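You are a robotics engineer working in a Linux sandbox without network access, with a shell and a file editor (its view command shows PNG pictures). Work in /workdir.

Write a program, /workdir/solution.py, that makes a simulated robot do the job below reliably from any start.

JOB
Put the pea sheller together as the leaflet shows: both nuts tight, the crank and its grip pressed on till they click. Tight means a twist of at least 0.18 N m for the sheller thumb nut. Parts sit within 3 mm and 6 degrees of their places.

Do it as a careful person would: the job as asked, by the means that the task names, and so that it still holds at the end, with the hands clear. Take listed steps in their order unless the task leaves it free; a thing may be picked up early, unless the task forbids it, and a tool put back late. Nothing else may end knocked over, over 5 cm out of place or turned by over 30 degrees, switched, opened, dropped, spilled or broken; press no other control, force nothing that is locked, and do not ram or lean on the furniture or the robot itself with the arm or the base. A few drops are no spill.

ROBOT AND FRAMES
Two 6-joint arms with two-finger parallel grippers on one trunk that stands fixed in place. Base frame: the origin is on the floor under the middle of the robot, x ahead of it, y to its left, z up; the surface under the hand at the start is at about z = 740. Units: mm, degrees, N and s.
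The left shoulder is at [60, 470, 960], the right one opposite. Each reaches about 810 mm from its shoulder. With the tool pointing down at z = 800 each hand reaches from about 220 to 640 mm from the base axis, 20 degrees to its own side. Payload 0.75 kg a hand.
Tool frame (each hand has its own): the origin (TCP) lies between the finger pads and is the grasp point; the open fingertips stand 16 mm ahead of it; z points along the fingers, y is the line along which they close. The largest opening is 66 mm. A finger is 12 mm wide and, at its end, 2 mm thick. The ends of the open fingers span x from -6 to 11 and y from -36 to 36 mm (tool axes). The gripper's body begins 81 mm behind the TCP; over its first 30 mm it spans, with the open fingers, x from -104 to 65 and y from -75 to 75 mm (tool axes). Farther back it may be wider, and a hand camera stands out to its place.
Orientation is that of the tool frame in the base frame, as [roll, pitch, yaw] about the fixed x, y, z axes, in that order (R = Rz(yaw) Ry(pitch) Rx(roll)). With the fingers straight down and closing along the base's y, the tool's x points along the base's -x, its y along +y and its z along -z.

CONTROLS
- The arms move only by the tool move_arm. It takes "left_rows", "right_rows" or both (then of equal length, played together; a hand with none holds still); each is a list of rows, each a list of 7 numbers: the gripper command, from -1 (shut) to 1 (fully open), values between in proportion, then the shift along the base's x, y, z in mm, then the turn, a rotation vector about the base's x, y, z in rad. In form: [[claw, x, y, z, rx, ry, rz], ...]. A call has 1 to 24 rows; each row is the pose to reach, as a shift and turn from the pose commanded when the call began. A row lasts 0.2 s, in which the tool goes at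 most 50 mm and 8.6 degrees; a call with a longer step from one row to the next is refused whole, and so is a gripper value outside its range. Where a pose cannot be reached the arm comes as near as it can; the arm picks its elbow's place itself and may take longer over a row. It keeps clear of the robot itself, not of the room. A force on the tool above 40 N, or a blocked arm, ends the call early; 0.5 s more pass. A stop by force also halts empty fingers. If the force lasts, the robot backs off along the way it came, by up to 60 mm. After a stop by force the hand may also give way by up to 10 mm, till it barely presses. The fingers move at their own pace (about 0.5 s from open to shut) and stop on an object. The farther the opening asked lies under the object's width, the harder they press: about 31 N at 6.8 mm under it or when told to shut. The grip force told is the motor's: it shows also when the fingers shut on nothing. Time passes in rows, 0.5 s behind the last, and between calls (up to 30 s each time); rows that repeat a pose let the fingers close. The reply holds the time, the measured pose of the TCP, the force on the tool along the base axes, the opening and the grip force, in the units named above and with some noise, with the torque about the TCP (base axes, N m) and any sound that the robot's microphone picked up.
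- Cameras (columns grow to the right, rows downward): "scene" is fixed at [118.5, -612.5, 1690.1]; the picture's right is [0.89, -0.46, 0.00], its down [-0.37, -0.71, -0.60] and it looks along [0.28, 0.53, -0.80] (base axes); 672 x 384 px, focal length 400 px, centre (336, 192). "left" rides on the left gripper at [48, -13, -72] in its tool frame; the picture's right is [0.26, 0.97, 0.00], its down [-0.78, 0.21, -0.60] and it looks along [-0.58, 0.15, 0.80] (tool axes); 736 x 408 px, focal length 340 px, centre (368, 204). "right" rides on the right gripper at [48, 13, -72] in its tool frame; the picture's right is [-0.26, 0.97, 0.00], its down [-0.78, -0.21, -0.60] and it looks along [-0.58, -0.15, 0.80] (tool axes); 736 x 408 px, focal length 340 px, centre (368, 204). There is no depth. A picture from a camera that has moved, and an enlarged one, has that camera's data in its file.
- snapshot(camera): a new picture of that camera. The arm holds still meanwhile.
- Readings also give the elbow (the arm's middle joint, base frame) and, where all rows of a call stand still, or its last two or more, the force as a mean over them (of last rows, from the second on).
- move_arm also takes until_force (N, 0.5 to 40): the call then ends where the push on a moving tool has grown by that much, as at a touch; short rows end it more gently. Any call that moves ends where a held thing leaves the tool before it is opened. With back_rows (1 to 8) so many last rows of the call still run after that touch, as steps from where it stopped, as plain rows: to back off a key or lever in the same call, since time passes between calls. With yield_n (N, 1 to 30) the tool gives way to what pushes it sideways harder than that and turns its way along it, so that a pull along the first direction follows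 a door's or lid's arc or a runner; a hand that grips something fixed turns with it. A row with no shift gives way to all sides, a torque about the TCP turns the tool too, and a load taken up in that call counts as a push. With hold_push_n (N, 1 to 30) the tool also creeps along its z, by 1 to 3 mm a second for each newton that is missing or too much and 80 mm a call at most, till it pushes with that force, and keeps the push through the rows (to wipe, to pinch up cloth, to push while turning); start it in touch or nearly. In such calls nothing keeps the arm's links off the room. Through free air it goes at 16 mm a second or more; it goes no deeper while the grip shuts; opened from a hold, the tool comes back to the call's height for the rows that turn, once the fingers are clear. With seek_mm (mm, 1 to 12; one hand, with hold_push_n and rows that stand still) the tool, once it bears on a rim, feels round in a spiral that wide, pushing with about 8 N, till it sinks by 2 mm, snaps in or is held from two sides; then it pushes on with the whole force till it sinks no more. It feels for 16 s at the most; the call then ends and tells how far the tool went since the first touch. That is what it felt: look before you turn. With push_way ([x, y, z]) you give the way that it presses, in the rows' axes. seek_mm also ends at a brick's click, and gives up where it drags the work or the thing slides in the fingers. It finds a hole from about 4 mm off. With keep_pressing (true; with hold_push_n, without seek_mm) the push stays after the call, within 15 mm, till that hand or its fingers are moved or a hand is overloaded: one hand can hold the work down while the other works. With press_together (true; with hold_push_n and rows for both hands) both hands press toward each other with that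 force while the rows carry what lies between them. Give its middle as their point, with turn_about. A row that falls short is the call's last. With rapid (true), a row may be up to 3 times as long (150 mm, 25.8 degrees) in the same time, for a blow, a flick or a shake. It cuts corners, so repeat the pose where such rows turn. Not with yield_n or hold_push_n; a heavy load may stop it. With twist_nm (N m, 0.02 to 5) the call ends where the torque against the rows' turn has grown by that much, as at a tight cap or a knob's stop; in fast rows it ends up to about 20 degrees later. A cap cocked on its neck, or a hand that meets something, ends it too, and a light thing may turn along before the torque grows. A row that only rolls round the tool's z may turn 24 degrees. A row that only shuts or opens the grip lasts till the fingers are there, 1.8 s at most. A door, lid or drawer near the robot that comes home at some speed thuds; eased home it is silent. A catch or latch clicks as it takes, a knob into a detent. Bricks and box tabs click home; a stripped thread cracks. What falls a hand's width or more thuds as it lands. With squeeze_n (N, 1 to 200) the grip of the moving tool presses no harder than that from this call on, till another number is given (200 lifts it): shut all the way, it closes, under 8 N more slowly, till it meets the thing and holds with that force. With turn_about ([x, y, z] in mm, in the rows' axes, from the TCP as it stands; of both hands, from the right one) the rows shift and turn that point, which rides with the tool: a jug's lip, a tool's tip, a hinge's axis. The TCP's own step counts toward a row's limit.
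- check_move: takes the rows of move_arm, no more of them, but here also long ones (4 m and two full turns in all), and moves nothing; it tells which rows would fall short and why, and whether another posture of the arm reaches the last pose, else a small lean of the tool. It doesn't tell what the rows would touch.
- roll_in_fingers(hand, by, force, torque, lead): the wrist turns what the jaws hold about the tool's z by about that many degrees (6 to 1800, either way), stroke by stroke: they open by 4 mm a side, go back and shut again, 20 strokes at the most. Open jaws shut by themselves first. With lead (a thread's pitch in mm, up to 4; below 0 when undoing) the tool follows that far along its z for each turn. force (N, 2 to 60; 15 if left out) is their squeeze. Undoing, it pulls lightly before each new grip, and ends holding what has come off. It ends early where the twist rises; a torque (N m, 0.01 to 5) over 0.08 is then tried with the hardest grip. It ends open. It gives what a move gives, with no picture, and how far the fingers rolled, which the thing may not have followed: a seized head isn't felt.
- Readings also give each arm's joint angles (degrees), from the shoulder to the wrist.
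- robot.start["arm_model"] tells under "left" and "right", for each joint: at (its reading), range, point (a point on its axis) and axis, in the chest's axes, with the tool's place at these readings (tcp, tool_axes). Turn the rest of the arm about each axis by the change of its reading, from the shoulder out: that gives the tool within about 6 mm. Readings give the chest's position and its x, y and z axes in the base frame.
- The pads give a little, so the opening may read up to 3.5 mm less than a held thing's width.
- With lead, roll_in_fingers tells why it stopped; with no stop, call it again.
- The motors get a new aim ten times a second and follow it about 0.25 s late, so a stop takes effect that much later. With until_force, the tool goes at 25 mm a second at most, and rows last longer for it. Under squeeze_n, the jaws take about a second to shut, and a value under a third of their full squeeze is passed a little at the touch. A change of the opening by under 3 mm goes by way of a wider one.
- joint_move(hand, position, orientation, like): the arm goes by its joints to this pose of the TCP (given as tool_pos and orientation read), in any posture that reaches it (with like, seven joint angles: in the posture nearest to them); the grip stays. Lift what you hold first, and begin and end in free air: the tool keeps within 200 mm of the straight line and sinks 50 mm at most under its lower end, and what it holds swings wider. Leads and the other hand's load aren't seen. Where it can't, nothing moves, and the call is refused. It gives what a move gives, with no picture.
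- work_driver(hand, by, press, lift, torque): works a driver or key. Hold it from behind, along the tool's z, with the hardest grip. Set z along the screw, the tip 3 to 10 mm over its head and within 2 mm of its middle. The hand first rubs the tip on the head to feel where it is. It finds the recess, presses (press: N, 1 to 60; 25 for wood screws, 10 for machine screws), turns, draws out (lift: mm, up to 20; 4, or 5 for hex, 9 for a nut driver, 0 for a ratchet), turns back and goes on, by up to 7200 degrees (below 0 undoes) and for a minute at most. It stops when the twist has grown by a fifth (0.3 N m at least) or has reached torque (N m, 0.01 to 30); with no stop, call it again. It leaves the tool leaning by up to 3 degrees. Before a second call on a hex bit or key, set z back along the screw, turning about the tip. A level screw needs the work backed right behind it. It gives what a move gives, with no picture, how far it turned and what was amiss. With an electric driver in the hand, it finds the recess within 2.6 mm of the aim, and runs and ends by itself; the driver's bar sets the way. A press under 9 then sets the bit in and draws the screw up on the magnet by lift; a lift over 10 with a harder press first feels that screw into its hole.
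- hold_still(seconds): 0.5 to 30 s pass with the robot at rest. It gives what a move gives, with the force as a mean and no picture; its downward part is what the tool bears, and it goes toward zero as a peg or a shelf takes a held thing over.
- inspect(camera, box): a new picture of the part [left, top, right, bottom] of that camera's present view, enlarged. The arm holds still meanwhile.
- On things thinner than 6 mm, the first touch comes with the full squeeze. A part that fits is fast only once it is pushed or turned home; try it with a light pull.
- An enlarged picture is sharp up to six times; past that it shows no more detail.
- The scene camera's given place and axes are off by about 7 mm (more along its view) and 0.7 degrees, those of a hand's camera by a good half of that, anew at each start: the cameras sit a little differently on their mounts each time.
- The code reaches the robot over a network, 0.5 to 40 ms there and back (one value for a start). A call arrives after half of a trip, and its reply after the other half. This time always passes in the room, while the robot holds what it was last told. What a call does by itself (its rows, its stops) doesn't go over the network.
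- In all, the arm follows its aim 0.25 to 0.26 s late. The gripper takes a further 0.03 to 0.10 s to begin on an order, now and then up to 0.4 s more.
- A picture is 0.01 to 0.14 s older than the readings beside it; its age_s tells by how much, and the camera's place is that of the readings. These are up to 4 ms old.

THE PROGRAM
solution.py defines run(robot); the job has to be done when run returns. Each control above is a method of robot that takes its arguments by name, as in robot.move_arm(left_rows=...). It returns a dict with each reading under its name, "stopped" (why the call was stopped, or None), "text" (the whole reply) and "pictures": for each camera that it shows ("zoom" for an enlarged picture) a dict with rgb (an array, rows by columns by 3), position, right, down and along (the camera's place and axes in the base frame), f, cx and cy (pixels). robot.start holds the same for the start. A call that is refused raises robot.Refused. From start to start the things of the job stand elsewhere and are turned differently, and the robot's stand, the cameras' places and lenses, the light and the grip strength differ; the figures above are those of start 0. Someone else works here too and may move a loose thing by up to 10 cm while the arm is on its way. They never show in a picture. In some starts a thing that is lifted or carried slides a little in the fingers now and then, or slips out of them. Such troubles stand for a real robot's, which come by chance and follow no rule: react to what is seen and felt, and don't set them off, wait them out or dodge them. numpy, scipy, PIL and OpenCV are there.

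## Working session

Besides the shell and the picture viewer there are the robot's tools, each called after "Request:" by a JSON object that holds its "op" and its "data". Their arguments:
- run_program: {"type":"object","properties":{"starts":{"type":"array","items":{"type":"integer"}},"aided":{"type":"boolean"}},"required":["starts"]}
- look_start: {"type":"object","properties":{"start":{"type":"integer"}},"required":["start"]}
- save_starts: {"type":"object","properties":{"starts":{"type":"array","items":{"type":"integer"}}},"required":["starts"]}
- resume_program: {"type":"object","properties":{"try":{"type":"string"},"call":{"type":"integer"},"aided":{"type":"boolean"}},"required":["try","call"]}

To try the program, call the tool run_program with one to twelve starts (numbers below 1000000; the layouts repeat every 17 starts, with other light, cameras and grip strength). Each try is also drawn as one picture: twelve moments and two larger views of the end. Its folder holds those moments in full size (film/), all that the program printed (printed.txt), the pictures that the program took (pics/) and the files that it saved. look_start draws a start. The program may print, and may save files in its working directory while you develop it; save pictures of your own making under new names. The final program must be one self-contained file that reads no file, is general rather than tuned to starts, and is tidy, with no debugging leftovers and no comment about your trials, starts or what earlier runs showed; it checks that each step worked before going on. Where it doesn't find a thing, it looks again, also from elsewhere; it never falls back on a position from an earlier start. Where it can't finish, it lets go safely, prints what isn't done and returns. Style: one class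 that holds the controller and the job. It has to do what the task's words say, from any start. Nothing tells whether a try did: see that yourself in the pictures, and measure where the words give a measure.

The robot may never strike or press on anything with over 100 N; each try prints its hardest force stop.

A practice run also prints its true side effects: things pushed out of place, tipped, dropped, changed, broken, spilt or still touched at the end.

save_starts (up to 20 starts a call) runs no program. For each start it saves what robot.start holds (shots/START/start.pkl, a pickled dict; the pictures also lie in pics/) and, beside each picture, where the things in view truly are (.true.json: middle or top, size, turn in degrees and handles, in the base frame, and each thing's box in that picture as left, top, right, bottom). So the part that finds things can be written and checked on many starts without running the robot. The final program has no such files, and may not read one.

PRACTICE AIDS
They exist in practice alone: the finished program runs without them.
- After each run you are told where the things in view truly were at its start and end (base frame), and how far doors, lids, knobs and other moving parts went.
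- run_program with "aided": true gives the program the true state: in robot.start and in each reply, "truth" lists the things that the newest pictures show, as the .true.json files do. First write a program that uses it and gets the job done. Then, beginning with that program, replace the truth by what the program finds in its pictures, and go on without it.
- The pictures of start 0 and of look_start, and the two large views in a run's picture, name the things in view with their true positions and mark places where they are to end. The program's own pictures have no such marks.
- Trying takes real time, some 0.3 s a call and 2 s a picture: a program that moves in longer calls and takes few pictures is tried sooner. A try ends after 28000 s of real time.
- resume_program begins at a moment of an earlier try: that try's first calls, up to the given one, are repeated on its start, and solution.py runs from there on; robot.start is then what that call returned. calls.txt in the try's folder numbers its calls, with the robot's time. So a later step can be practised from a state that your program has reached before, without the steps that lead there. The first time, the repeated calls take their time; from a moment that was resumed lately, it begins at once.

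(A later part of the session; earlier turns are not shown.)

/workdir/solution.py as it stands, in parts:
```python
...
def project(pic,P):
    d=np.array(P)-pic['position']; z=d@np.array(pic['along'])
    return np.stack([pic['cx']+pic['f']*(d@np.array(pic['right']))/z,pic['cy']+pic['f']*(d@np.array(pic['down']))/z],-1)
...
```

```bash
cd /workdir
mkdir -p src; cat > src/a_geom.py <<'E'
"""Assembles the pea sheller with two arms, guided by the hand cameras.

The parts are described as solids.  Their poses are measured by fitting the
solids' edges to the pictures, and every part is set against the frame as the
same camera sees it, so the arms' own errors drop out.
"""
import itertools

import cv2
import numpy as np
from scipy.spatial import ConvexHull
from scipy.spatial.transform import Rotation

X, Y, Z = np.eye(3)


# ---------------------------------------------------------------- rigid motions

def unit(v):
    v = np.asarray(v, float)
    return v / np.maximum(np.linalg.norm(v, axis=-1, keepdims=True), 1e-12)


def rot(vector):
    return cv2.Rodrigues(np.asarray(vector, float))[0]


def rotvec(matrix):
    return Rotation.from_matrix(matrix).as_rotvec()


def turn(axis, degrees):
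    return rot(unit(axis) * np.radians(degrees))


def pose(position=(0, 0, 0), rotation=None):
    result = np.eye(4)
    result[:3, 3] = position
    if rotation is not None:
        result[:3, :3] = rotation
    return result


def spin(axis, degrees):
    return pose(rotation=turn(axis, degrees))


def inv(t):
    return pose(-t[:3, :3].T @ t[:3, 3], t[:3, :3].T)


def apply(t, points):
    return np.asarray(points, float) @ t[:3, :3].T + t[:3, 3]


def shifted(t, shift):
    return pose(t[:3, 3] + shift, t[:3, :3])


def nudge(t, twist):
    """The pose moved by a twist (turn in rad, shift in mm) in its own axes."""
    return t @ pose(twist[3:], rot(twist[:3]))


def offset(a, b):
    """The twist that nudges pose a to pose b."""
    d = inv(a) @ b
    return np.r_[rotvec(d[:3, :3]), d[:3, 3]]


def skew(v):
    return np.array([[0, -v[2], v[1]], [v[2], 0, -v[0]], [-v[1], v[0], 0.]])


def adjoint(t):
    """Takes a twist in the axes of t to the axes in which t is given."""
    r = t[:3, :3]
    return np.block([[r, np.zeros((3, 3))], [skew(t[:3, 3]) @ r, r]])


def angle(a, b):
    return float(np.degrees(np.arccos(np.clip(unit(a) @ unit(b), -1, 1))))


def swing(a, b):
    """The shortest rotation that takes direction a to direction b."""
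    return turn(np.cross(a, b), angle(a, b))


def heading(v):
    return float(np.degrees(np.arctan2(v[1], v[0])))


def orthonormal(m):
    u, _, vt = np.linalg.svd(m)
    return u @ vt


def spread(degrees, mm):
    """A covariance of twists from standard deviations of turn and shift."""
    return np.diag(np.r_[np.radians(np.ones(3) * degrees), np.ones(3) * mm] ** 2)


# ---------------------------------------------------------------- solids

class Piece:
    """A convex solid with the straight edges, circles and cones that outline it."""

    def __init__(self, corners, lines=(), circles=(), cones=(), solid=True, trust=1.0):
        self.corners = np.array(corners, float)
        self.lines, self.circles, self.cones = list(lines), list(circles), list(cones)
        self.solid, self.trust = solid, trust


def loft(first, second, trust=1.0):
    first, second = np.array(first, float), np.array(second, float)
    lines = [*zip(first, second), *zip(first, np.roll(first, 1, 0)), *zip(second, np.roll(second, 1, 0))]
    return [Piece(np.r_[first, second], lines, trust=trust)]


def slab(x, outline, trust=1.0):
    """An outline in y and z, drawn out along x."""
    return loft(*([(end, y, z) for y, z in outline] for end in x), trust=trust)


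def box(x, y, z, trust=1.0):
    return slab(x, [(y[0], z[0]), (y[1], z[0]), (y[1], z[1]), (y[0], z[1])], trust)


def ring(centre, axis, radius, count):
    u = unit(np.cross(axis, X if abs(axis[0]) < 0.9 else Y))
    v = np.cross(axis, u)
    a = np.arange(count)[:, None] * 2 * np.pi / count
    return centre + radius * (np.cos(a) * u + np.sin(a) * v), np.cos(a) * v - np.sin(a) * u


def lathe(origin, axis, profile, trust=1.0):
    """A convex turned solid from (radius, height) pairs."""
    stations = [(np.array(origin, float) + axis * h, r) for r, h in profile]
    corners = np.vstack([ring(c, axis, r, 12)[0] for c, r in stations])
    return [Piece(corners, circles=[(c, axis, r) for c, r in stations],
                  cones=[(*a, *b) for a, b in zip(stations, stations[1:])], trust=trust)]


def rim(centre, axis, radius, trust=1.0):
    """The mouth of a hole."""
    return [Piece([centre], circles=[(np.array(centre, float), axis, radius)], solid=False, trust=trust)]


class Shape:
    """A rigid thing made of pieces: its edges for fitting, its planes for rays and clearance."""

    def __init__(self, pieces, step=2.0):
        self.step = step
        self.pieces = pieces
        self.solids = [p for p in pieces if p.solid]
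        planes = [np.unique(ConvexHull(p.corners).equations.round(4), axis=0) for p in self.solids]
        self.starts = np.cumsum([0] + [len(p) for p in planes[:-1]])
        self.planes = np.vstack(planes).astype(np.float32)
        self.corners = np.vstack([p.corners for p in self.solids])
        self.low, self.high = self.corners.min(0), self.corners.max(0)
        self.centre = (self.low + self.high) / 2
        self.radius = np.linalg.norm(self.corners - self.centre, axis=1).max()
        self.points, self.tangents, self.trust = self._creases()

    def _along(self, a, b):
        count = max(1, int(np.linalg.norm(b - a) / self.step))
        share = (np.arange(count)[:, None] + 0.5) / count
        return a + share * (b - a), np.tile(unit(b - a), (count, 1))

    def _creases(self):
        rows = []
        for piece in self.pieces:
            for a, b in piece.lines:
                points, tangents = self._along(a, b)
                u = unit(np.cross(tangents[0], [0.31, 0.53, 0.79]))
                around = np.arange(16)[:, None] * np.pi / 8
                probes = points[:, None] + 0.3 * (np.cos(around) * u + np.sin(around) * np.cross(tangents[0], u))
                inside = (self.distance(probes.reshape(-1, 3)) < 0).reshape(-1, 16).sum(1)
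                real = (inside < 16) & (inside != 8)
                rows.append(np.c_[points, tangents, np.full(len(points), piece.trust)][real])
            for centre, axis, radius in piece.circles:
                points, tangents = ring(centre, axis, radius, max(10, int(2 * np.pi * radius / self.step)))
                real = self.distance(points) > -0.2
                rows.append(np.c_[points, tangents, np.full(len(points), piece.trust)][real])
        rows = np.vstack(rows)
        rows = rows[np.sort(np.unique(rows[:, :3].round(1), axis=0, return_index=True)[1])]
        return rows[:, :3], rows[:, 3:6], rows[:, 6]

    def edges(self, eye):
        """Points, tangents and trust of the creases, and of round outlines as seen from eye."""
        rows = [(self.points, self.tangents, self.trust)]
        for piece in self.pieces:
            for a, ra, b, rb in piece.cones:
                axis, length = unit(b - a), np.linalg.norm(b - a)
                height = (eye - a) @ axis
                side = eye - a - height * axis
                cos = (ra + (rb - ra) * height / length) / max(np.linalg.norm(side), 1e-6)
                if abs(cos) < 0.98 and length > 0.8 * self.step:
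                    for sign in (-1, 1):
                        out = cos * unit(side) + sign * np.sqrt(1 - cos * cos) * np.cross(axis, unit(side))
                        points, tangents = self._along(a + ra * out, b + rb * out)
                        rows.append((points, tangents, np.full(len(points), 1.5 * piece.trust)))
        return [np.concatenate(column) for column in zip(*rows)]

    def distance(self, points):
        """A lower bound of each point's distance from the shape, below zero inside."""
        heights = np.asarray(points, np.float32) @ self.planes[:, :3].T + self.planes[:, 3]
        return np.maximum.reduceat(heights, self.starts, axis=1).min(1)

    def hides(self, eye, points, grow=-0.15):
        """Which of the points the shape, grown by that much, hides from eye."""
        rays = points - eye
        share = np.clip(rays @ (self.centre - eye) / (rays * rays).sum(1), 0, 1)
        near = np.linalg.norm(eye + share[:, None] * rays - self.centre, axis=1) < self.radius + 2 * abs(grow)
        hidden = np.zeros(len(points), bool)
        if near.any():
            rate = rays[near].astype(np.float32) @ self.planes[:, :3].T
            rate[np.abs(rate) < 1e-7] = 1e-7
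            at = (grow - self.planes[:, :3] @ eye - self.planes[:, 3]).astype(np.float32) / rate
            enter = np.maximum.reduceat(np.where(rate < 0, at, 0), self.starts, axis=1)
            leave = np.minimum.reduceat(np.where(rate > 0, at, 1), self.starts, axis=1)
            hidden[near] = (np.maximum(enter, 0) < np.minimum(leave, 1)).any(1)
        return hidden


E
cat > src/c_view.py <<'E'
# ---------------------------------------------------------------- pictures

class Fit:
    """A fitted pose, what the picture tells about it, and how well the edges agreed."""

    def __init__(self, place, information=None, score=0.0, count=0):
        self.pose, self.score, self.count = place, score, count
        self.information = np.zeros((6, 6)) if information is None else information


class View:
    """One picture with the pose of its camera; finds shapes in it by their edges."""

    def __init__(self, picture, camera):
        self.rgb = np.asarray(picture["rgb"])
        self.f, self.middle = picture["f"], np.array([picture["cx"], picture["cy"]]) - 0.5
        self.camera = camera
        self.size = np.array(self.rgb.shape[1::-1])
        self.tone = cv2.GaussianBlur(self._tones(self.rgb), (0, 0), 0.8)
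        self.fingers = []
        self._levels = {}

    @staticmethod
    def _tones(rgb):
        """Log brightness and two stretched colour differences, so that shadows count for little."""
        r, g, b = np.log(rgb.astype(np.float32) + 12).transpose(2, 0, 1)
        return np.dstack([(r + g + b) / 3, 1.5 * (r - g), 1.5 * (g - b)])

    @property
    def eye(self):
        return self.camera[:3, 3]

    def project(self, points):
        p = apply(inv(self.camera), points)
        return self.middle + self.f * p[..., :2] / np.maximum(p[..., 2:], 1)

    def ray(self, pixel):
        return unit(self.camera[:3, :3] @ np.r_[(np.asarray(pixel) - self.middle) / self.f, 1])

    def on_level(self, pixel, height):
        ray = self.ray(pixel)
        return self.eye + ray * (height - self.eye[2]) / min(ray[2], -0.05)

    def scale(self, point):
        """Pixels to the millimetre at a point."""
        return self.f / max((point - self.eye) @ self.camera[:3, 2], 20)

    def unhidden(self, points, others, fingers=True):
        seen = np.ones(len(points), bool)
        for bodies, grow in ((others, -0.15), (self.fingers if fingers else (), 0.4)):
            for shape, place in bodies:
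                back = inv(place)
                seen[seen] = ~shape.hides(apply(back, self.eye), apply(back, points[seen]), grow)
        return seen

    def visible(self, shape, place, others=(), most=700, fingers=True):
        """The edge samples of a shape that the picture should show."""
        eye = apply(inv(place), self.eye)
        points, tangents, trust = shape.edges(eye)
        pixels = self.project(apply(place, points))
        keep = np.flatnonzero(((pixels > 3) & (pixels < self.size - 4)).all(1))
        keep = keep[::1 + len(keep) // (3 * most)]
        keep = keep[~shape.hides(eye, points[keep])]
        keep = keep[self.unhidden(apply(place, points[keep]), others, fingers)]
        keep = keep[np.abs((unit(points[keep] - eye) * tangents[keep]).sum(1)) < 0.98]
        keep = keep[::1 + len(keep) // most]
        return points[keep], tangents[keep], trust[keep]

    def normals(self, place, points, tangents):
        pixels = self.project(apply(place, points))
        along = unit(self.project(apply(place, points + 0.1 * tangents)) - pixels)
        return pixels, np.c_[-along[:, 1], along[:, 0]]

    def jacobian(self, place, points, normals):
        """How far each edge moves across itself, in pixels, for a twist of the shape."""
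        local = inv(self.camera) @ place
        p = apply(local, points)
        pull = np.c_[normals, -(normals * p[:, :2]).sum(1) / p[:, 2]] * (self.f / p[:, 2:]) @ local[:3, :3]
        return np.c_[np.cross(points, pull), pull]

    def across(self, pixels, normals, reach, expected):
        """Distance along each normal to the likeliest edge in the picture, and its strength."""
        steps = np.arange(-reach - 2, reach + 3, dtype=np.float32)
        line = pixels[:, None] + steps[None, :, None] * normals[:, None]
        along = np.c_[normals[:, 1], -normals[:, 0]][:, None]
        tones = sum(cv2.remap(self.tone, (line + k * along).astype(np.float32), None, cv2.INTER_LINEAR,
                              borderMode=cv2.BORDER_REPLICATE) for k in (-1.5, 0, 1.5)) / 3
        slope = np.linalg.norm(tones[:, 2:] - tones[:, :-2], axis=2)
        left, mid, right = slope[:, :-2], slope[:, 1:-1], slope[:, 2:]
        strength = np.where((mid >= left) & (mid > right), mid ** 2 / (mid ** 2 + 0.09 ** 2), 0)
        best = (strength * np.exp(-0.5 * (steps[2:-2] / expected) ** 2)).argmax(1)
        row = np.arange(len(best))
        a, b, c = left[row, best], mid[row, best], right[row, best]
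        fine = np.clip(0.5 * (a - c) / np.minimum(a - 2 * b + c, -1e-6), -0.5, 0.5)
        return best - reach + fine, strength[row, best]

    def _oriented(self, level):
        """Edge strength in eight directions, in the picture shrunk level times."""
        if level not in self._levels:
            tone = cv2.resize(self.tone, None, fx=1 / level, fy=1 / level, interpolation=cv2.INTER_AREA)
            gx, gy = (cv2.Sobel(tone, cv2.CV_32F, *d) / 4 for d in ((1, 0), (0, 1)))
            xx, yy, xy = (gx * gx).sum(2), (gy * gy).sum(2), (gx * gy).sum(2)
            energy = xx + yy + 0.1 ** 2
            maps = []
            for a in np.arange(8) * np.pi / 8:
                part = np.maximum((xx - yy) * np.cos(2 * a) + 2 * xy * np.sin(2 * a), 0) / energy
                maps.append(cv2.GaussianBlur(part * part, (0, 0), 0.7))
            self._levels[level] = np.array(maps)
        return self._levels[level]

    def slide(self, shape, place, reach, others=(), most=250):
        """Shifts a shape across the picture, by up to reach mm, to where its edges agree best."""
        centre = apply(place, shape.centre)
        scale = self.scale(centre)
        level = int(np.clip(round(min(reach * scale / 14, shape.radius * scale / 14)), 1, 6))
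        points, tangents, trust = self.visible(shape, place, others, most)
        if len(points) < 8:
            return place, 0.0
        pixels, normals = self.normals(place, points, tangents)
        maps, n = self._oriented(level), int(np.ceil(reach * scale / level))
        spots = np.round((pixels + 0.5) / level - 0.5).astype(int)
        bins = np.round(np.arctan2(normals[:, 1], normals[:, 0]) * 8 / np.pi).astype(int) % 8
        span = np.arange(-n, n + 1)
        rows = np.clip(spots[:, 1, None] + span, 0, maps.shape[1] - 1)
        columns = np.clip(spots[:, 0, None] + span, 0, maps.shape[2] - 1)
        votes = np.tensordot(trust / trust.sum(), maps[bins[:, None, None], rows[:, :, None], columns[:, None]], 1)
        votes *= 1 - 0.1 * (span[:, None] ** 2 + span ** 2) / n ** 2
        row, column = np.unravel_index(votes.argmax(), votes.shape)
        target = self.project(centre) + level * np.array([span[column], span[row]])
        swung = swing(centre - self.eye, self.ray(target))
        return shifted(place, swung @ (centre - self.eye) + self.eye - centre), float(votes.max())

    def fit(self, shape, place, covariance, others=(), prior=None, reach=2.5, rounds=9, fingers=True):
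        """Refines a pose whose edges lie within reach mm; covariance tells how sure the prior is."""
        prior = place if prior is None else prior
        stiffness = np.linalg.inv(covariance)
        scale = self.scale(apply(place, shape.centre))
        noise = np.hypot(0.5, 0.12 * scale)
        widths = np.geomspace(max(reach * scale / 2, 2 * noise), 1.5 * noise, rounds)
        for k, width in enumerate(widths):
            if k % 3 == 0:
                points, tangents, trust = self.visible(shape, place, others, fingers=fingers)
                if len(points) < 10:
                    return Fit(place)
            pixels, normals = self.normals(place, points, tangents)
            gaps, strength = self.across(pixels, normals, int(2.5 * width) + 1, 1.3 * width)
            jacobian = self.jacobian(place, points, normals)
            pull, twist = offset(place, prior), np.zeros(6)
            share = min(1.0, 40 / len(points)) / noise ** 2
            for _ in range(3):
                weights = trust * strength / (1 + ((gaps - jacobian @ twist) / width) ** 2) ** 2
                information = share * (jacobian.T * weights) @ jacobian
                twist = np.linalg.solve(information + stiffness,
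                                        share * jacobian.T @ (weights * gaps) + stiffness @ pull)
            place = nudge(place, twist)
        agree = strength * np.exp(-0.5 * ((gaps - jacobian @ twist) / (1.5 * noise)) ** 2)
        return Fit(place, information, float(trust @ agree / trust.sum()), len(points))


E
cat > dev/vis.py <<'E'
import pickle,sys,json,glob,time
exec(open('/workdir/src/a_geom.py').read()); exec(open('/workdir/src/c_view.py').read())
np.set_printoptions(precision=2,suppress=True,linewidth=170)
from PIL import Image
def campose(p): return pose(p['position'],orthonormal(np.array([p['right'],p['down'],p['along']]).T))
def mkview(p): return View(p,campose(p))
def draw(v,items,others=(),sc=1,flip=True,crop=None,txt=None):
    im=cv2.resize(v.rgb,None,fx=sc,fy=sc,interpolation=cv2.INTER_CUBIC).copy()
    cols=[(255,0,0),(0,255,0),(255,255,0),(255,0,255),(0,255,255)]
    for k,(s,T) in enumerate(items):
        P,t,w=v.visible(s,T,[o for o in list(others)+list(items) if o[1] is not T],most=5000,fingers=False)
        for u in v.project(apply(T,P)): cv2.circle(im,tuple((((u+.5)*sc-.5)*16).astype(int)),12,cols[k%5],-1,cv2.LINE_AA,4)
    if crop is not None:
        s,T=items[0]; c=(v.project(apply(T,s.centre))*sc).astype(int); im=cv2.getRectSubPix(im,crop,(float(np.clip(c[0],crop[0]/2,max(crop[0]/2,im.shape[1]-crop[0]/2))),float(np.clip(c[1],crop[1]/2,max(crop[1]/2,im.shape[0]-crop[1]/2)))))
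    if flip: im=im[::-1,::-1].copy()
    if txt: cv2.putText(im,txt,(3,14),0,0.5,(255,255,255),1,cv2.LINE_AA)
    return im
def sheet(ims,nc,out='/workdir/v/a.png'):
    h=max(i.shape[0] for i in ims); w=max(i.shape[1] for i in ims)
    M=np.zeros((h*((len(ims)+nc-1)//nc),w*nc,3),np.uint8)
    for k,i in enumerate(ims): M[k//nc*h:k//nc*h+i.shape[0],k%nc*w:k%nc*w+i.shape[1]]=i
    Image.fromarray(M).save(out)
E
cat > dev/shapes_p.py <<'E'
def frame_p(p):
    P=box((-78,78),(-102,102),(0,p['bt']),.4)
    for s in(-1,1):
        x=(s*p['px']-p['pt'],s*p['px']+p['pt'])
        P+=box(x,(-p['yo'],p['yo']),(p['bt'],p['zs']))
        P+=box(x,(-p['yo'],-p['yi']),(p['zs'],p['zf']))+box(x,(p['yi'],p['yo']),(p['zs'],p['zb']))
        P+=lathe((s*p['px'],p['ys'],0),Z,[(3,p['zb']),(3,p['zt']-2.5),(1.2,p['zt'])])
        for t in(-1,1):
            P+=slab(x,[(t*p['yo'],p['ze0']),(t*p['ye'],p['ze1']),(t*p['ye'],p['ze']),(t*p['yo'],p['ze'])])
            P+=lathe((s*p['px'],t*p['yp'],0),Z,[(p['rp'],p['ze']),(p['rp'],p['zp']-2),(1.2,p['zp'])])
            z=(p['bt'],p['zr'])
            P+=box((s*p['rx'],s*(p['rx']+p['rw'])),(t*(p['cy']-p['rl']),t*(p['cy']+p['rl'])),z,.6)
            P+=box((-p['rl2'],p['rl2']),(t*(p['cy']+s*p['ry']),t*(p['cy']+s*(p['ry']+p['rw']))),z,.6)
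    return P
frame0=dict(bt=10,px=61.5,pt=6.3,yo=27,yi=11,zs=62,zf=130,zb=138,ys=19,zt=165,ze0=40,ze1=58,ze=66,ye=50,yp=42,rp=3,zp=88,zr=16,rx=44,rw=3,cy=60,rl=24,rl2=35,ry=30.5)
E
cat > dev/t1.py <<'E'
exec(open('dev/vis.py').read()); exec(open('dev/shapes_p.py').read())
t=time.time(); S=Shape(frame_p(frame0),2); print(time.time()-t,len(S.points),len(S.planes))
ims=[]
for k in (1,2,3,4):
    v=mkview(pickle.load(open(f'runs/007_start1/frame{k}.pkl','rb')))
    T=pose([465,137,740],turn(Z,-75)); t=time.time()
    T1,sc=v.slide(S,T,35); t1=time.time()
    f=v.fit(S,T1,spread(4,15),reach=6,rounds=12); print(sc,f.score,f.count,offset(T,f.pose)*[57,57,57,1,1,1],t1-t,time.time()-t1)
    ims.append(draw(v,[(S,f.pose)],sc=2,crop=(900,816)))
sheet(ims,2)
E
python3 dev/t1.py
```

```text
0.10465240478515625 3312 270
0.3135554265956963 0.3647030753450234 519 [ 2.56  1.52 -1.46 -5.32  8.06  7.21] 0.009635448455810547 0.047707557678222656
0.2698963046993548 0.3820227899962913 421 [  2.89   1.1   -1.45 -13.49   8.93 -11.08] 0.009807348251342773 0.04663348197937012
0.36157308375488806 0.3891558475792513 467 [ 1.43  0.29 -1.55 10.68  2.11 13.66] 0.010310649871826172 0.052912235260009766
0.32536583862588153 0.41582890227811664 492 [ 2.8   0.57 -0.99 -5.91 20.01  1.07] 0.007674694061279297 0.045792579650878906
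```

View /workdir/v/a.png

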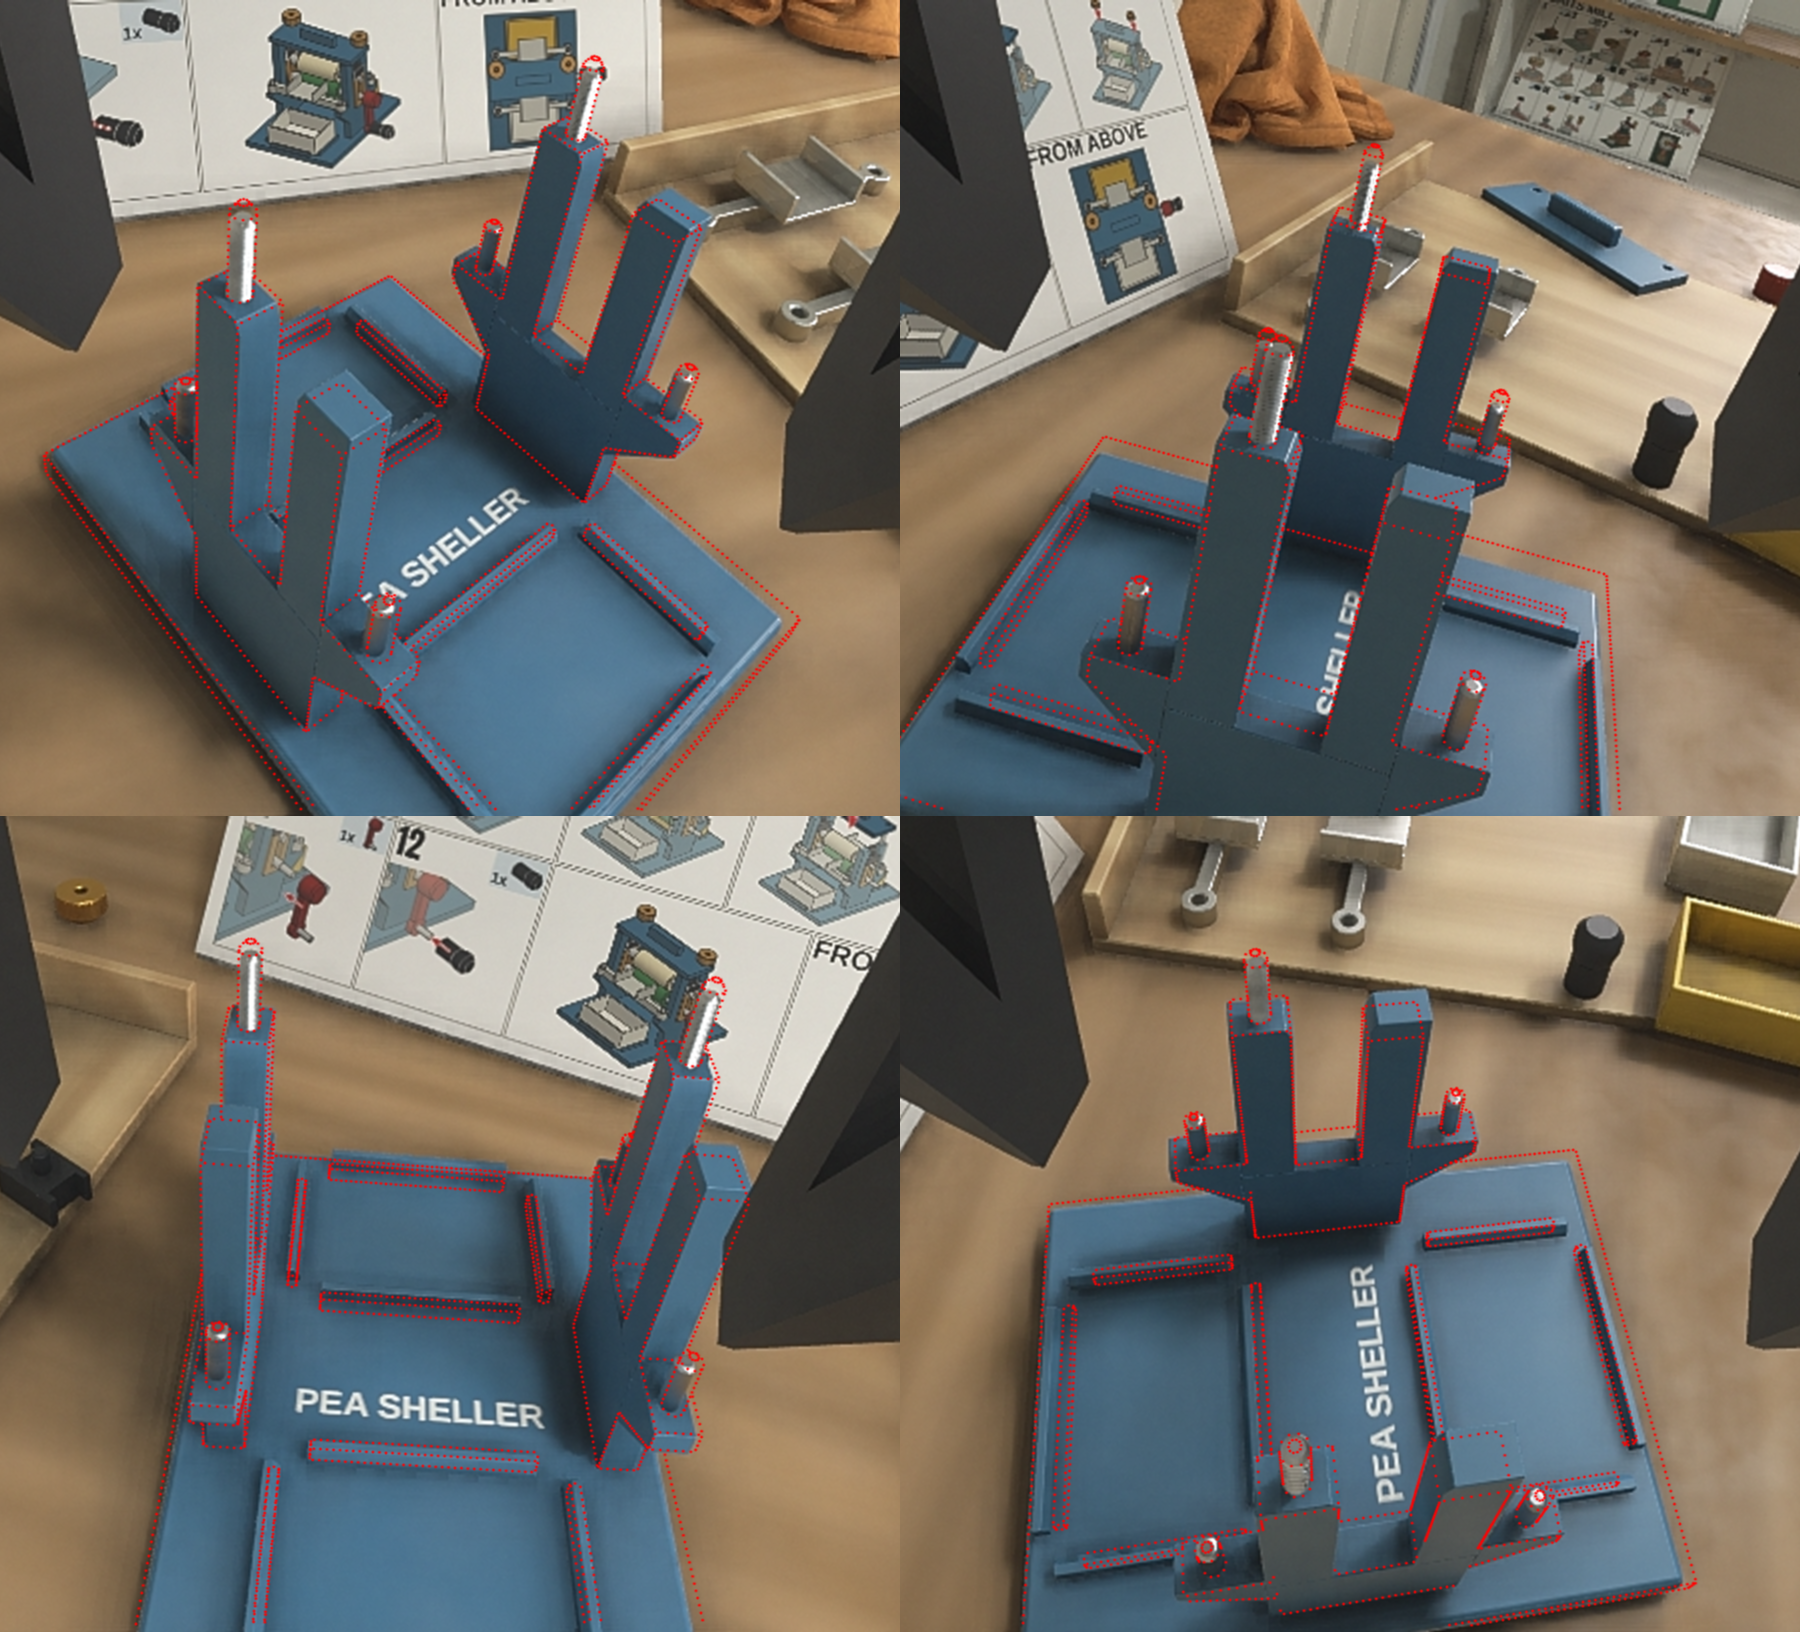

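```bash
cd /workdir; cat > dev/bundle.py <<'E'
def raw_samples(pieces,step,eye,counts=None):
    out=[];cn=[];it=iter(counts) if counts else None
    def along(a,b):
        n=next(it) if it else max(1,int(np.linalg.norm(b-a)/step)); cn.append(n)
        s=(np.arange(n)[:,None]+.5)/n; return a+s*(b-a)
    for p in pieces:
        for a,b in p.lines: out.append(along(a,b))
        for c,ax,r in p.circles:
            n=next(it) if it else max(10,int(2*np.pi*r/step)); cn.append(n); out.append(ring(c,ax,r,n)[0])
    ns=sum(map(len,out))
    if eye is None: return np.vstack(out),cn
def cone_samples(pieces,step,eye,counts=None):
    out=[np.zeros((1,3))+1e4];cn=[];it=iter(counts) if counts else None
    for p in pieces:
        for a,ra,b,rb in p.cones:
            axis, length = unit(b - a), np.linalg.norm(b - a)
            height = (eye - a) @ axis; side = eye - a - height * axis
            cos = np.clip((ra + (rb - ra) * height / max(length,1e-6)) / max(np.linalg.norm(side), 1e-6),-.99,.99)
            for sign in(-1,1):
                o = cos * unit(side) + sign * np.sqrt(1 - cos * cos) * np.cross(axis, unit(side))
                A,B=a+ra*o,b+rb*o
                n=next(it) if it else max(1,int(np.linalg.norm(B-A)/step)); cn.append(n)
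                out.append(A+(np.arange(n)[:,None]+.5)/n*(B-A))
    return np.vstack(out),cn
from scipy.spatial import cKDTree
def bundle(fn,p,free,views,Ts,step,widths,sig=3.0,cov=None,others=None,priors=None):
    p=dict(p); p0=dict(p); Ts=list(Ts); cov=spread(5,20) if cov is None else cov; K=np.linalg.inv(cov); T0=list(Ts) if priors is None else priors
    for wmm in widths:
        pcs=fn(p); S=Shape(pcs,step); base,cn=raw_samples(pcs,step,None)
        pert=[fn({**p,k:p[k]+.01}) for k in free]
        D=np.stack([(raw_samples(q,step,None,cn)[0]-base)/.01 for q in pert],-1)
        H=np.eye(len(free))/sig**2; g=np.array([(p0[k]-p[k])/sig**2 for k in free]); keep=[]; sc=[]
        for i,(v,T) in enumerate(zip(views,Ts)):
            eye=apply(inv(T),v.eye); cb,cc=cone_samples(pcs,step,eye)
            Dc=np.stack([(cone_samples(q,step,eye,cc)[0]-cb)/.01 for q in pert],-1)
            P,t,w=v.visible(S,T,others[i] if others else (),most=1500)
            if len(P)<10: keep.append(None); continue
            _,idx=cKDTree(np.vstack([base,cb])).query(P); Dk=np.concatenate([D,Dc])[idx]
            px,n=v.normals(T,P,t); s=v.scale(apply(T,S.centre)); width=max(wmm*s,.8)
            gap,st=v.across(px,n,int(2.5*width)+1,1.3*width); J=v.jacobian(T,P,n); Jp=np.einsum('ni,nik->nk',J[:,3:],Dk)
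            W=w*st/(1+(gap/width)**2)**2/width**2*.3; sc.append((w*st*np.exp(-.5*(gap/max(1,.2*s))**2)).sum()/w.sum())
            A=(J.T*W)@J+K; Bm=(J.T*W)@Jp; a=J.T@(W*gap)+K@offset(T,T0[i]); Ai=np.linalg.inv(A)
            H+=(Jp.T*W)@Jp-Bm.T@Ai@Bm; g+=Jp.T@(W*gap)-Bm.T@Ai@a; keep.append((Ai,Bm,a))
        d=np.linalg.solve(H,g)*1.3
        for k,x in zip(free,d): p[k]+=x
        for i,kp in enumerate(keep):
            if kp: Ts[i]=nudge(Ts[i],kp[0]@(kp[2]-kp[1]@d))
    sd=np.sqrt(np.diag(np.linalg.inv(H)))
    print('score',np.mean(sc).round(3),' '.join('%s=%.2f(%.2f)'%(k,p[k],s) for k,s in zip(free,sd)))
    return p,Ts
E
cat > dev/t1.py <<'E'
exec(open('dev/vis.py').read()); exec(open('dev/shapes_p.py').read()); exec(open('dev/bundle.py').read())
p=dict(frame0); p.update(zf=134,zb=135,zs=60,cy=64,rl=27,zt=162,zp=85,ye=48)
S=Shape(frame_p(p),2)
views=[];Ts=[]
L=[(pickle.load(open(f'runs/007_start1/frame{k}.pkl','rb')),pose([465,137,740],turn(Z,-75))) for k in range(5)]
for s in(12,29): L+=[(d['pic'],pose([485,25,740],turn(Z,-90))) for d in pickle.load(open(f'runs/008_start{s}/cal.pkl','rb')) if d['tag']=='pose']
for pic,T in L:
    v=mkview(pic); T1,sc=v.slide(S,T,45); f=v.fit(S,T1,spread(4,15),reach=6,rounds=12)
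    if f.score>.25: views.append(v); Ts.append(f.pose)
print(len(views),len(L))
free=[k for k in p]
p,Ts=bundle(frame_p,p,free,views,Ts,2,[2.5]*5+[1.5]*5)
p,Ts=bundle(frame_p,p,free,views,Ts,2,[1]*5+[.6]*5+[.4]*4)
pickle.dump((p,Ts),open('dev/frame_fit.pkl','wb'))
S=Shape(frame_p(p),2)
sheet([draw(views[k],[(S,Ts[k])],sc=2,crop=(900,816)) for k in (1,2,4,12)],2)
E
time python3 dev/t1.py
```

```text
64 69
score 0.62 bt=4.21(0.28) px=61.86(0.05) pt=5.74(0.03) yo=28.86(0.05) yi=11.19(0.05) zs=53.96(0.35) zf=134.71(0.35) zb=134.92(0.35) ys=20.12(0.09) zt=159.67(0.37) ze0=34.18(0.41) ze1=56.38(0.40) ze=63.98(0.31) ye=51.85(0.13) yp=41.94(0.07) rp=2.83(0.05) zp=84.00(0.33) zr=9.71(0.28) rx=47.98(0.07) rw=0.08(0.07) cy=63.70(0.06) rl=28.22(0.21) rl2=36.07(0.21) ry=33.78(0.06)
score 0.643 bt=4.66(0.16) px=62.13(0.03) pt=5.75(0.01) yo=28.91(0.02) yi=11.18(0.02) zs=54.28(0.17) zf=135.32(0.18) zb=135.37(0.18) ys=20.05(0.04) zt=160.23(0.19) ze0=34.55(0.19) ze1=56.54(0.19) ze=64.41(0.16) ye=51.90(0.06) yp=42.04(0.03) rp=2.86(0.02) zp=84.48(0.17) zr=10.51(0.15) rx=48.03(0.04) rw=0.06(0.04) cy=64.16(0.04) rl=27.96(0.11) rl2=36.15(0.11) ry=34.66(0.04)
real	1m33.900s
user	2m54.424s
sys	0m6.678s
```

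View /workdir/v/a.png

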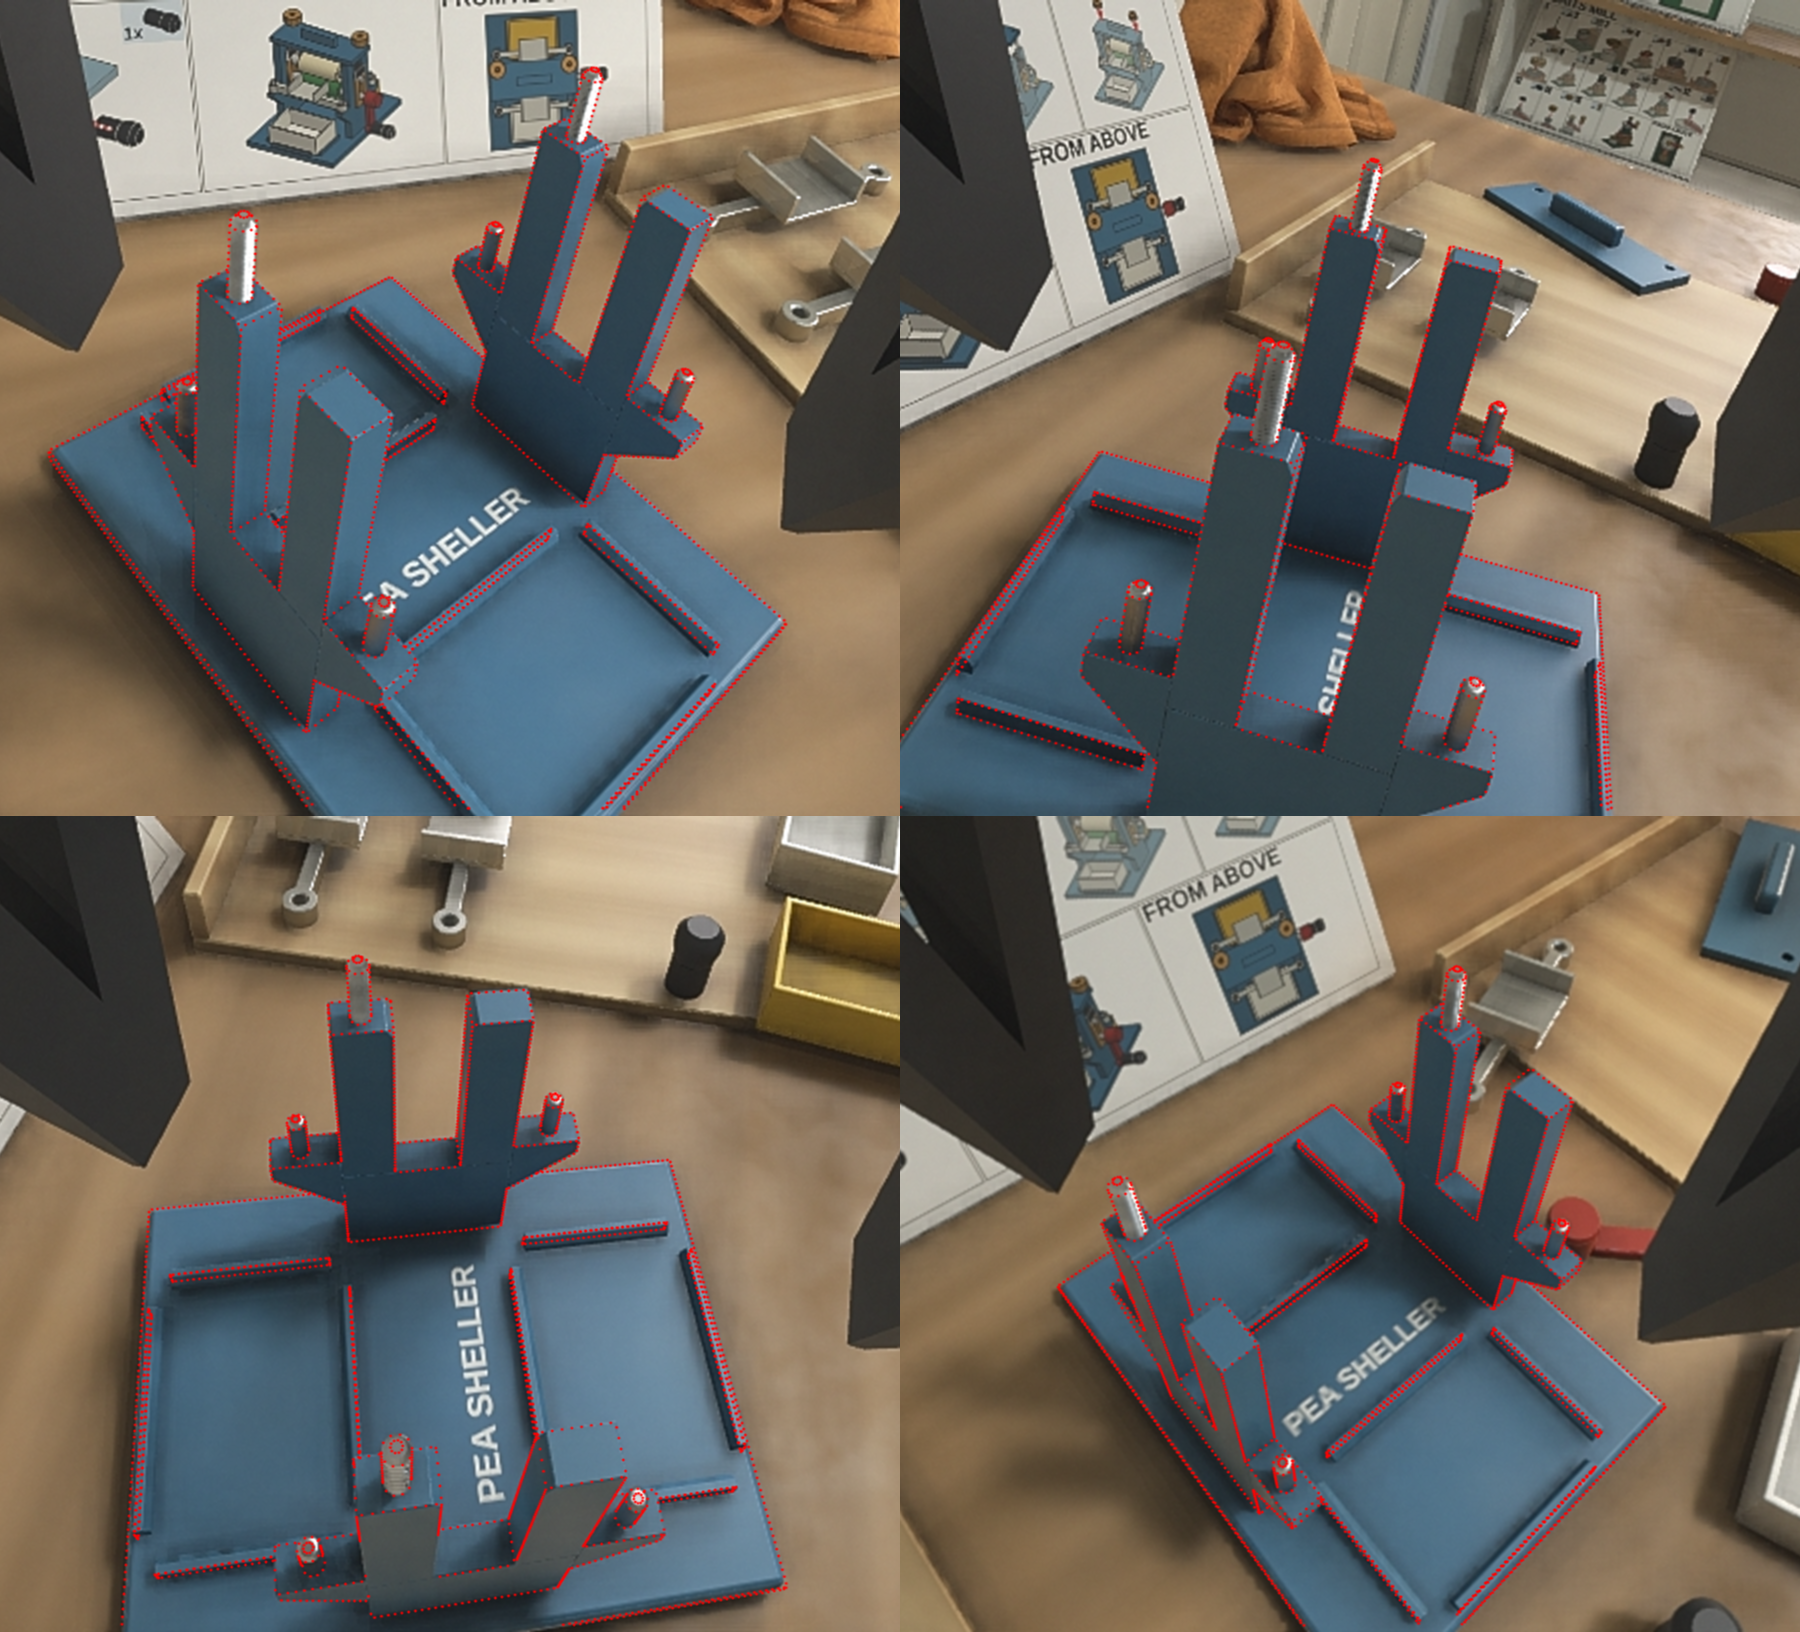

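```bash
cd /workdir; cat > dev/t2.py <<'E'
import os; os.environ['OMP_NUM_THREADS']='1'; os.environ['OPENBLAS_NUM_THREADS']='1'
exec(open('dev/vis.py').read()); exec(open('dev/shapes_p.py').read())
p=dict(bt=10,px=62,pt=5.8,yo=28.9,yi=11.15,zs=59.3,zf=140.2,zb=140.2,ys=20,zt=165,ze0=39.5,ze1=61.5,ze=69.4,ye=52,yp=42,rp=2.9,zp=89.5,zr=15.6,rx=44.5,rw=3.5,cy=64,rl=28,rl2=36,ry=31)
S=Shape(frame_p(p),2); out={}
for s in(12,29):
  for d in pickle.load(open(f'runs/008_start{s}/cal.pkl','rb')):
    v=mkview(d['pic']); T=pose([485,25,740],turn(Z,-90))
    T1,sc=v.slide(S,T,45); f=v.fit(S,T1,spread(4,15),reach=6,rounds=12); f=v.fit(S,f.pose,spread(4,15),reach=2)
    if f.score<.45:
        for k in range(12):
            T2=nudge(T,np.r_[np.random.randn(3)*.05,0,0,0]); T1,sc=v.slide(S,T2,45); g=v.fit(S,T1,spread(4,15),reach=6,rounds=12); g=v.fit(S,g.pose,spread(4,15),reach=2)
            if g.score>f.score: f=g
    Ctrue=T@inv(f.pose)@v.camera; h=d['h']; L=d['last']
    tool=pose(L[h+'_tool_pos'],Rotation.from_euler('xyz',L[h+'_orientation'],degrees=True).as_matrix())
    out.setdefault((s,h),[]).append(dict(tag=d['tag'],q=np.delete(L[h+'_joint angles'],2),tool=tool,C=v.camera,Ct=Ctrue,score=f.score,info=f.information,cmd=d['cmd']))
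pickle.dump(out,open('dev/cal_fit.pkl','wb'))
for k,L in out.items():
    print(k, (inv(L[0]['tool'])@L[0]['C'])[:3].ravel())
    for d in L:
        tt=d['Ct']@inv(d['C'])@d['tool']
        if k[0]==12: print(d['tag'],round(d['score'],2),d['q'],offset(d['tool'],tt)[:3]*57.3,tt[:3,3]-d['tool'][:3,3])
E
time python3 dev/t2.py
```

```text
(12, 'left') [  0.26  -0.78  -0.58  48.82   0.97   0.21   0.15 -14.2    0.    -0.6    0.8  -72.12]
pose 0.61 [ 34.9   8.1  89.6   1.4  61.9 -86.8] [-1.93  1.1  -0.93] [ 0.74 -4.61  1.96]
pose 0.66 [ 28.3  22.3  63.7   9.5  85.8 -85.6] [-1.91  1.43 -1.57] [ 0.58 -2.98 -1.15]
pose 0.61 [ 39.   34.1  40.2  -0.2 104.1 -59.9] [-2.36  0.2  -2.17] [-0.34 -4.27 -1.28]
pose 0.63 [ 32.5  15.9  91.7  18.5  57.7 -58.9] [-1.93  0.01 -0.77] [-0.78 -4.14 -1.12]
pose 0.62 [ 37.8   7.1  93.5   2.5  63.3 -56.6] [-2.27 -0.21 -0.96] [-0.37 -4.48  0.78]
pose 0.61 [ 43.6  13.7  85.5  -4.5  64.9 -51.8] [-2.32 -0.54 -1.06] [-0.81 -6.01  1.42]
pose 0.6 [ 44.3  14.4  78.5  -4.8  76.  -46.3] [-2.42 -0.62 -1.38] [-0.62 -5.35  0.87]
pose 0.61 [ 46.2  34.1  46.8   1.2  98.8 -11.4] [-1.66 -1.84 -2.02] [-2.09 -5.9  -1.16]
pose 0.6 [ 58.3  10.6  96.6 -18.3  57.    6.3] [-0.62 -2.54 -1.07] [-3.91 -9.97  2.27]
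pose 0.56 [51.2 32.6 47.9 -0.2 98.2 11.6] [-0.73 -2.81 -1.95] [-3.57 -5.96 -1.16]
pose 0.62 [ 29.9   0.9 117.6  64.6  42.2  13.7] [-0.05 -1.86 -0.38] [-5.47 -4.3  -3.73]
pose 0.6 [48.5 10.6 82.   7.4 73.2 24.9] [-0.06 -2.71 -1.26] [-2.89 -7.11 -0.1 ]
pose 0.56 [ 69.1  14.7  88.3 -22.2  65.8  52.3] [ 1.54 -2.41 -1.25] [ -5.46 -11.14   3.7 ]
pose 0.55 [ 63.9   3.9 103.6 -12.9  47.8  65.5] [ 2.28 -1.7  -0.76] [ -5.84 -10.96   4.1 ]
pose 0.49 [59.5 35.1 42.4 -4.2 87.4 90.9] [ 2.52 -0.98 -1.75] [-2.9  -9.26  2.87]
pose 0.52 [ 74.1   8.2 110.3 -49.8  36.4 130.8] [ 3.03  1.18 -0.79] [-12.48 -14.32   4.38]
s0 0.6 [44.7  8.3 91.7  1.3 65.3 -1. ] [-1.02 -2.51 -1.05] [-2.55 -5.94 -0.64]
s0_8 0.6 [43.8  9.5 90.2  1.6 65.6 -2. ] [-1.04 -2.43 -1.02] [-2.28 -5.94 -0.1 ]
s0_-4 0.6 [44.6  9.5 91.2  1.5 65.6 -1.1] [-1.05 -2.41 -1.04] [-2.27 -6.29  0.27]
s1_8 0.6 [43.7  9.4 91.9  1.6 65.5 -2. ] [-1.07 -2.42 -1.03] [-2.13 -6.19 -0.3 ]
s1_-4 0.61 [44.6  9.3 91.   1.4 65.5 -1. ] [-1.02 -2.52 -1.04] [-2.64 -6.21 -0.39]
s2_8 0.6 [44.6  9.3 90.6  1.2 66.6 -0.9] [-1.05 -2.59 -1.09] [-2.55 -6.07 -0.56]
s2_-4 0.61 [44.5  9.2 91.3  1.2 64.9 -1. ] [-1.   -2.44 -1.04] [-2.16 -6.3   0.11]
(12, 'right') [ -0.26  -0.78  -0.58  48.49   0.97  -0.21  -0.15  13.01  -0.    -0.6    0.8  -73.26]
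pose 0.53 [ 46.8  39.3  36.4  -8.7  97.9 -73.3] [-0.61 -0.54  4.12] [ 2.51 -0.52 -1.11]
pose 0.56 [ 42.6  25.9  67.4  -1.4  73.4 -72.1] [-0.65 -0.57  4.62] [ 3.13 -0.74 -1.03]
pose 0.54 [ 30.7   1.9 113.   34.3  45.7 -55. ] [-0.38 -0.12  5.01] [ 4.96 -1.81 -0.28]
pose 0.55 [ 50.8  12.4  84.2 -13.7  65.1 -54.7] [-0.7   0.03  4.91] [ 2.54 -1.71 -1.72]
pose 0.55 [ 51.4  21.   78.8 -11.5  63.1 -44.1] [-0.73  0.28  4.92] [ 3.44 -2.23 -1.43]
pose 0.55 [ 40.8  14.1  90.7  14.3  60.  -26.1] [-0.62  0.34  4.9 ] [ 3.26 -3.08 -1.01]
pose 0.56 [55.7 19.7 80.2 -8.3 64.8  1.8] [-0.27  0.94  4.76] [ 2.84 -4.65 -2.66]
pose 0.53 [50.3 13.9 94.1  6.5 50.8  9.9] [-0.18  0.85  4.93] [ 3.21 -5.28 -2.89]
pose 0.54 [ 59.3  12.9  92.9 -10.   57.5  18.5] [-0.01  1.28  4.97] [ 2.89 -5.12 -2.25]
pose 0.58 [51.3 35.3 44.6  5.7 93.7 23.4] [-0.25  1.26  4.11] [ 1.85 -5.33 -2.09]
pose 0.56 [34.9 13.6 92.5 45.4 53.9 46.7] [-0.09  1.4   4.8 ] [ 0.29 -4.31 -1.46]
pose 0.54 [ 52.3   8.2 108.3  21.   22.7  51.3] [0.76 0.76 5.2 ] [ 2.   -5.46 -4.05]
pose 0.55 [ 61.8  -1.2 122.2 -13.2  20.3  62.7] [1.36 1.03 5.49] [ 4.34 -6.6  -3.01]
pose 0.54 [ 69.4  40.   47.9 -18.4  82.9  73.4] [1.14 1.6  4.4 ] [ 1.14 -6.97 -2.79]
pose 0.55 [ 72.   36.1  63.3 -25.   71.8  77.8] [1.3  1.81 4.66] [ 2.   -7.34 -2.18]
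pose 0.51 [ 69.   36.   63.2 -23.6  65.6  90. ] [1.45 1.29 4.67] [ 1.24 -8.02 -3.8 ]
(29, 'left') [  0.26  -0.78  -0.58  47.89   0.97   0.2    0.15 -11.38  -0.    -0.6    0.8  -71.08]
(29, 'right') [ -0.26  -0.78  -0.58  48.17   0.97  -0.2   -0.15  12.09   0.    -0.6    0.8  -73.48]
real	0m26.340s
user	0m25.984s
sys	0m0.288s
```

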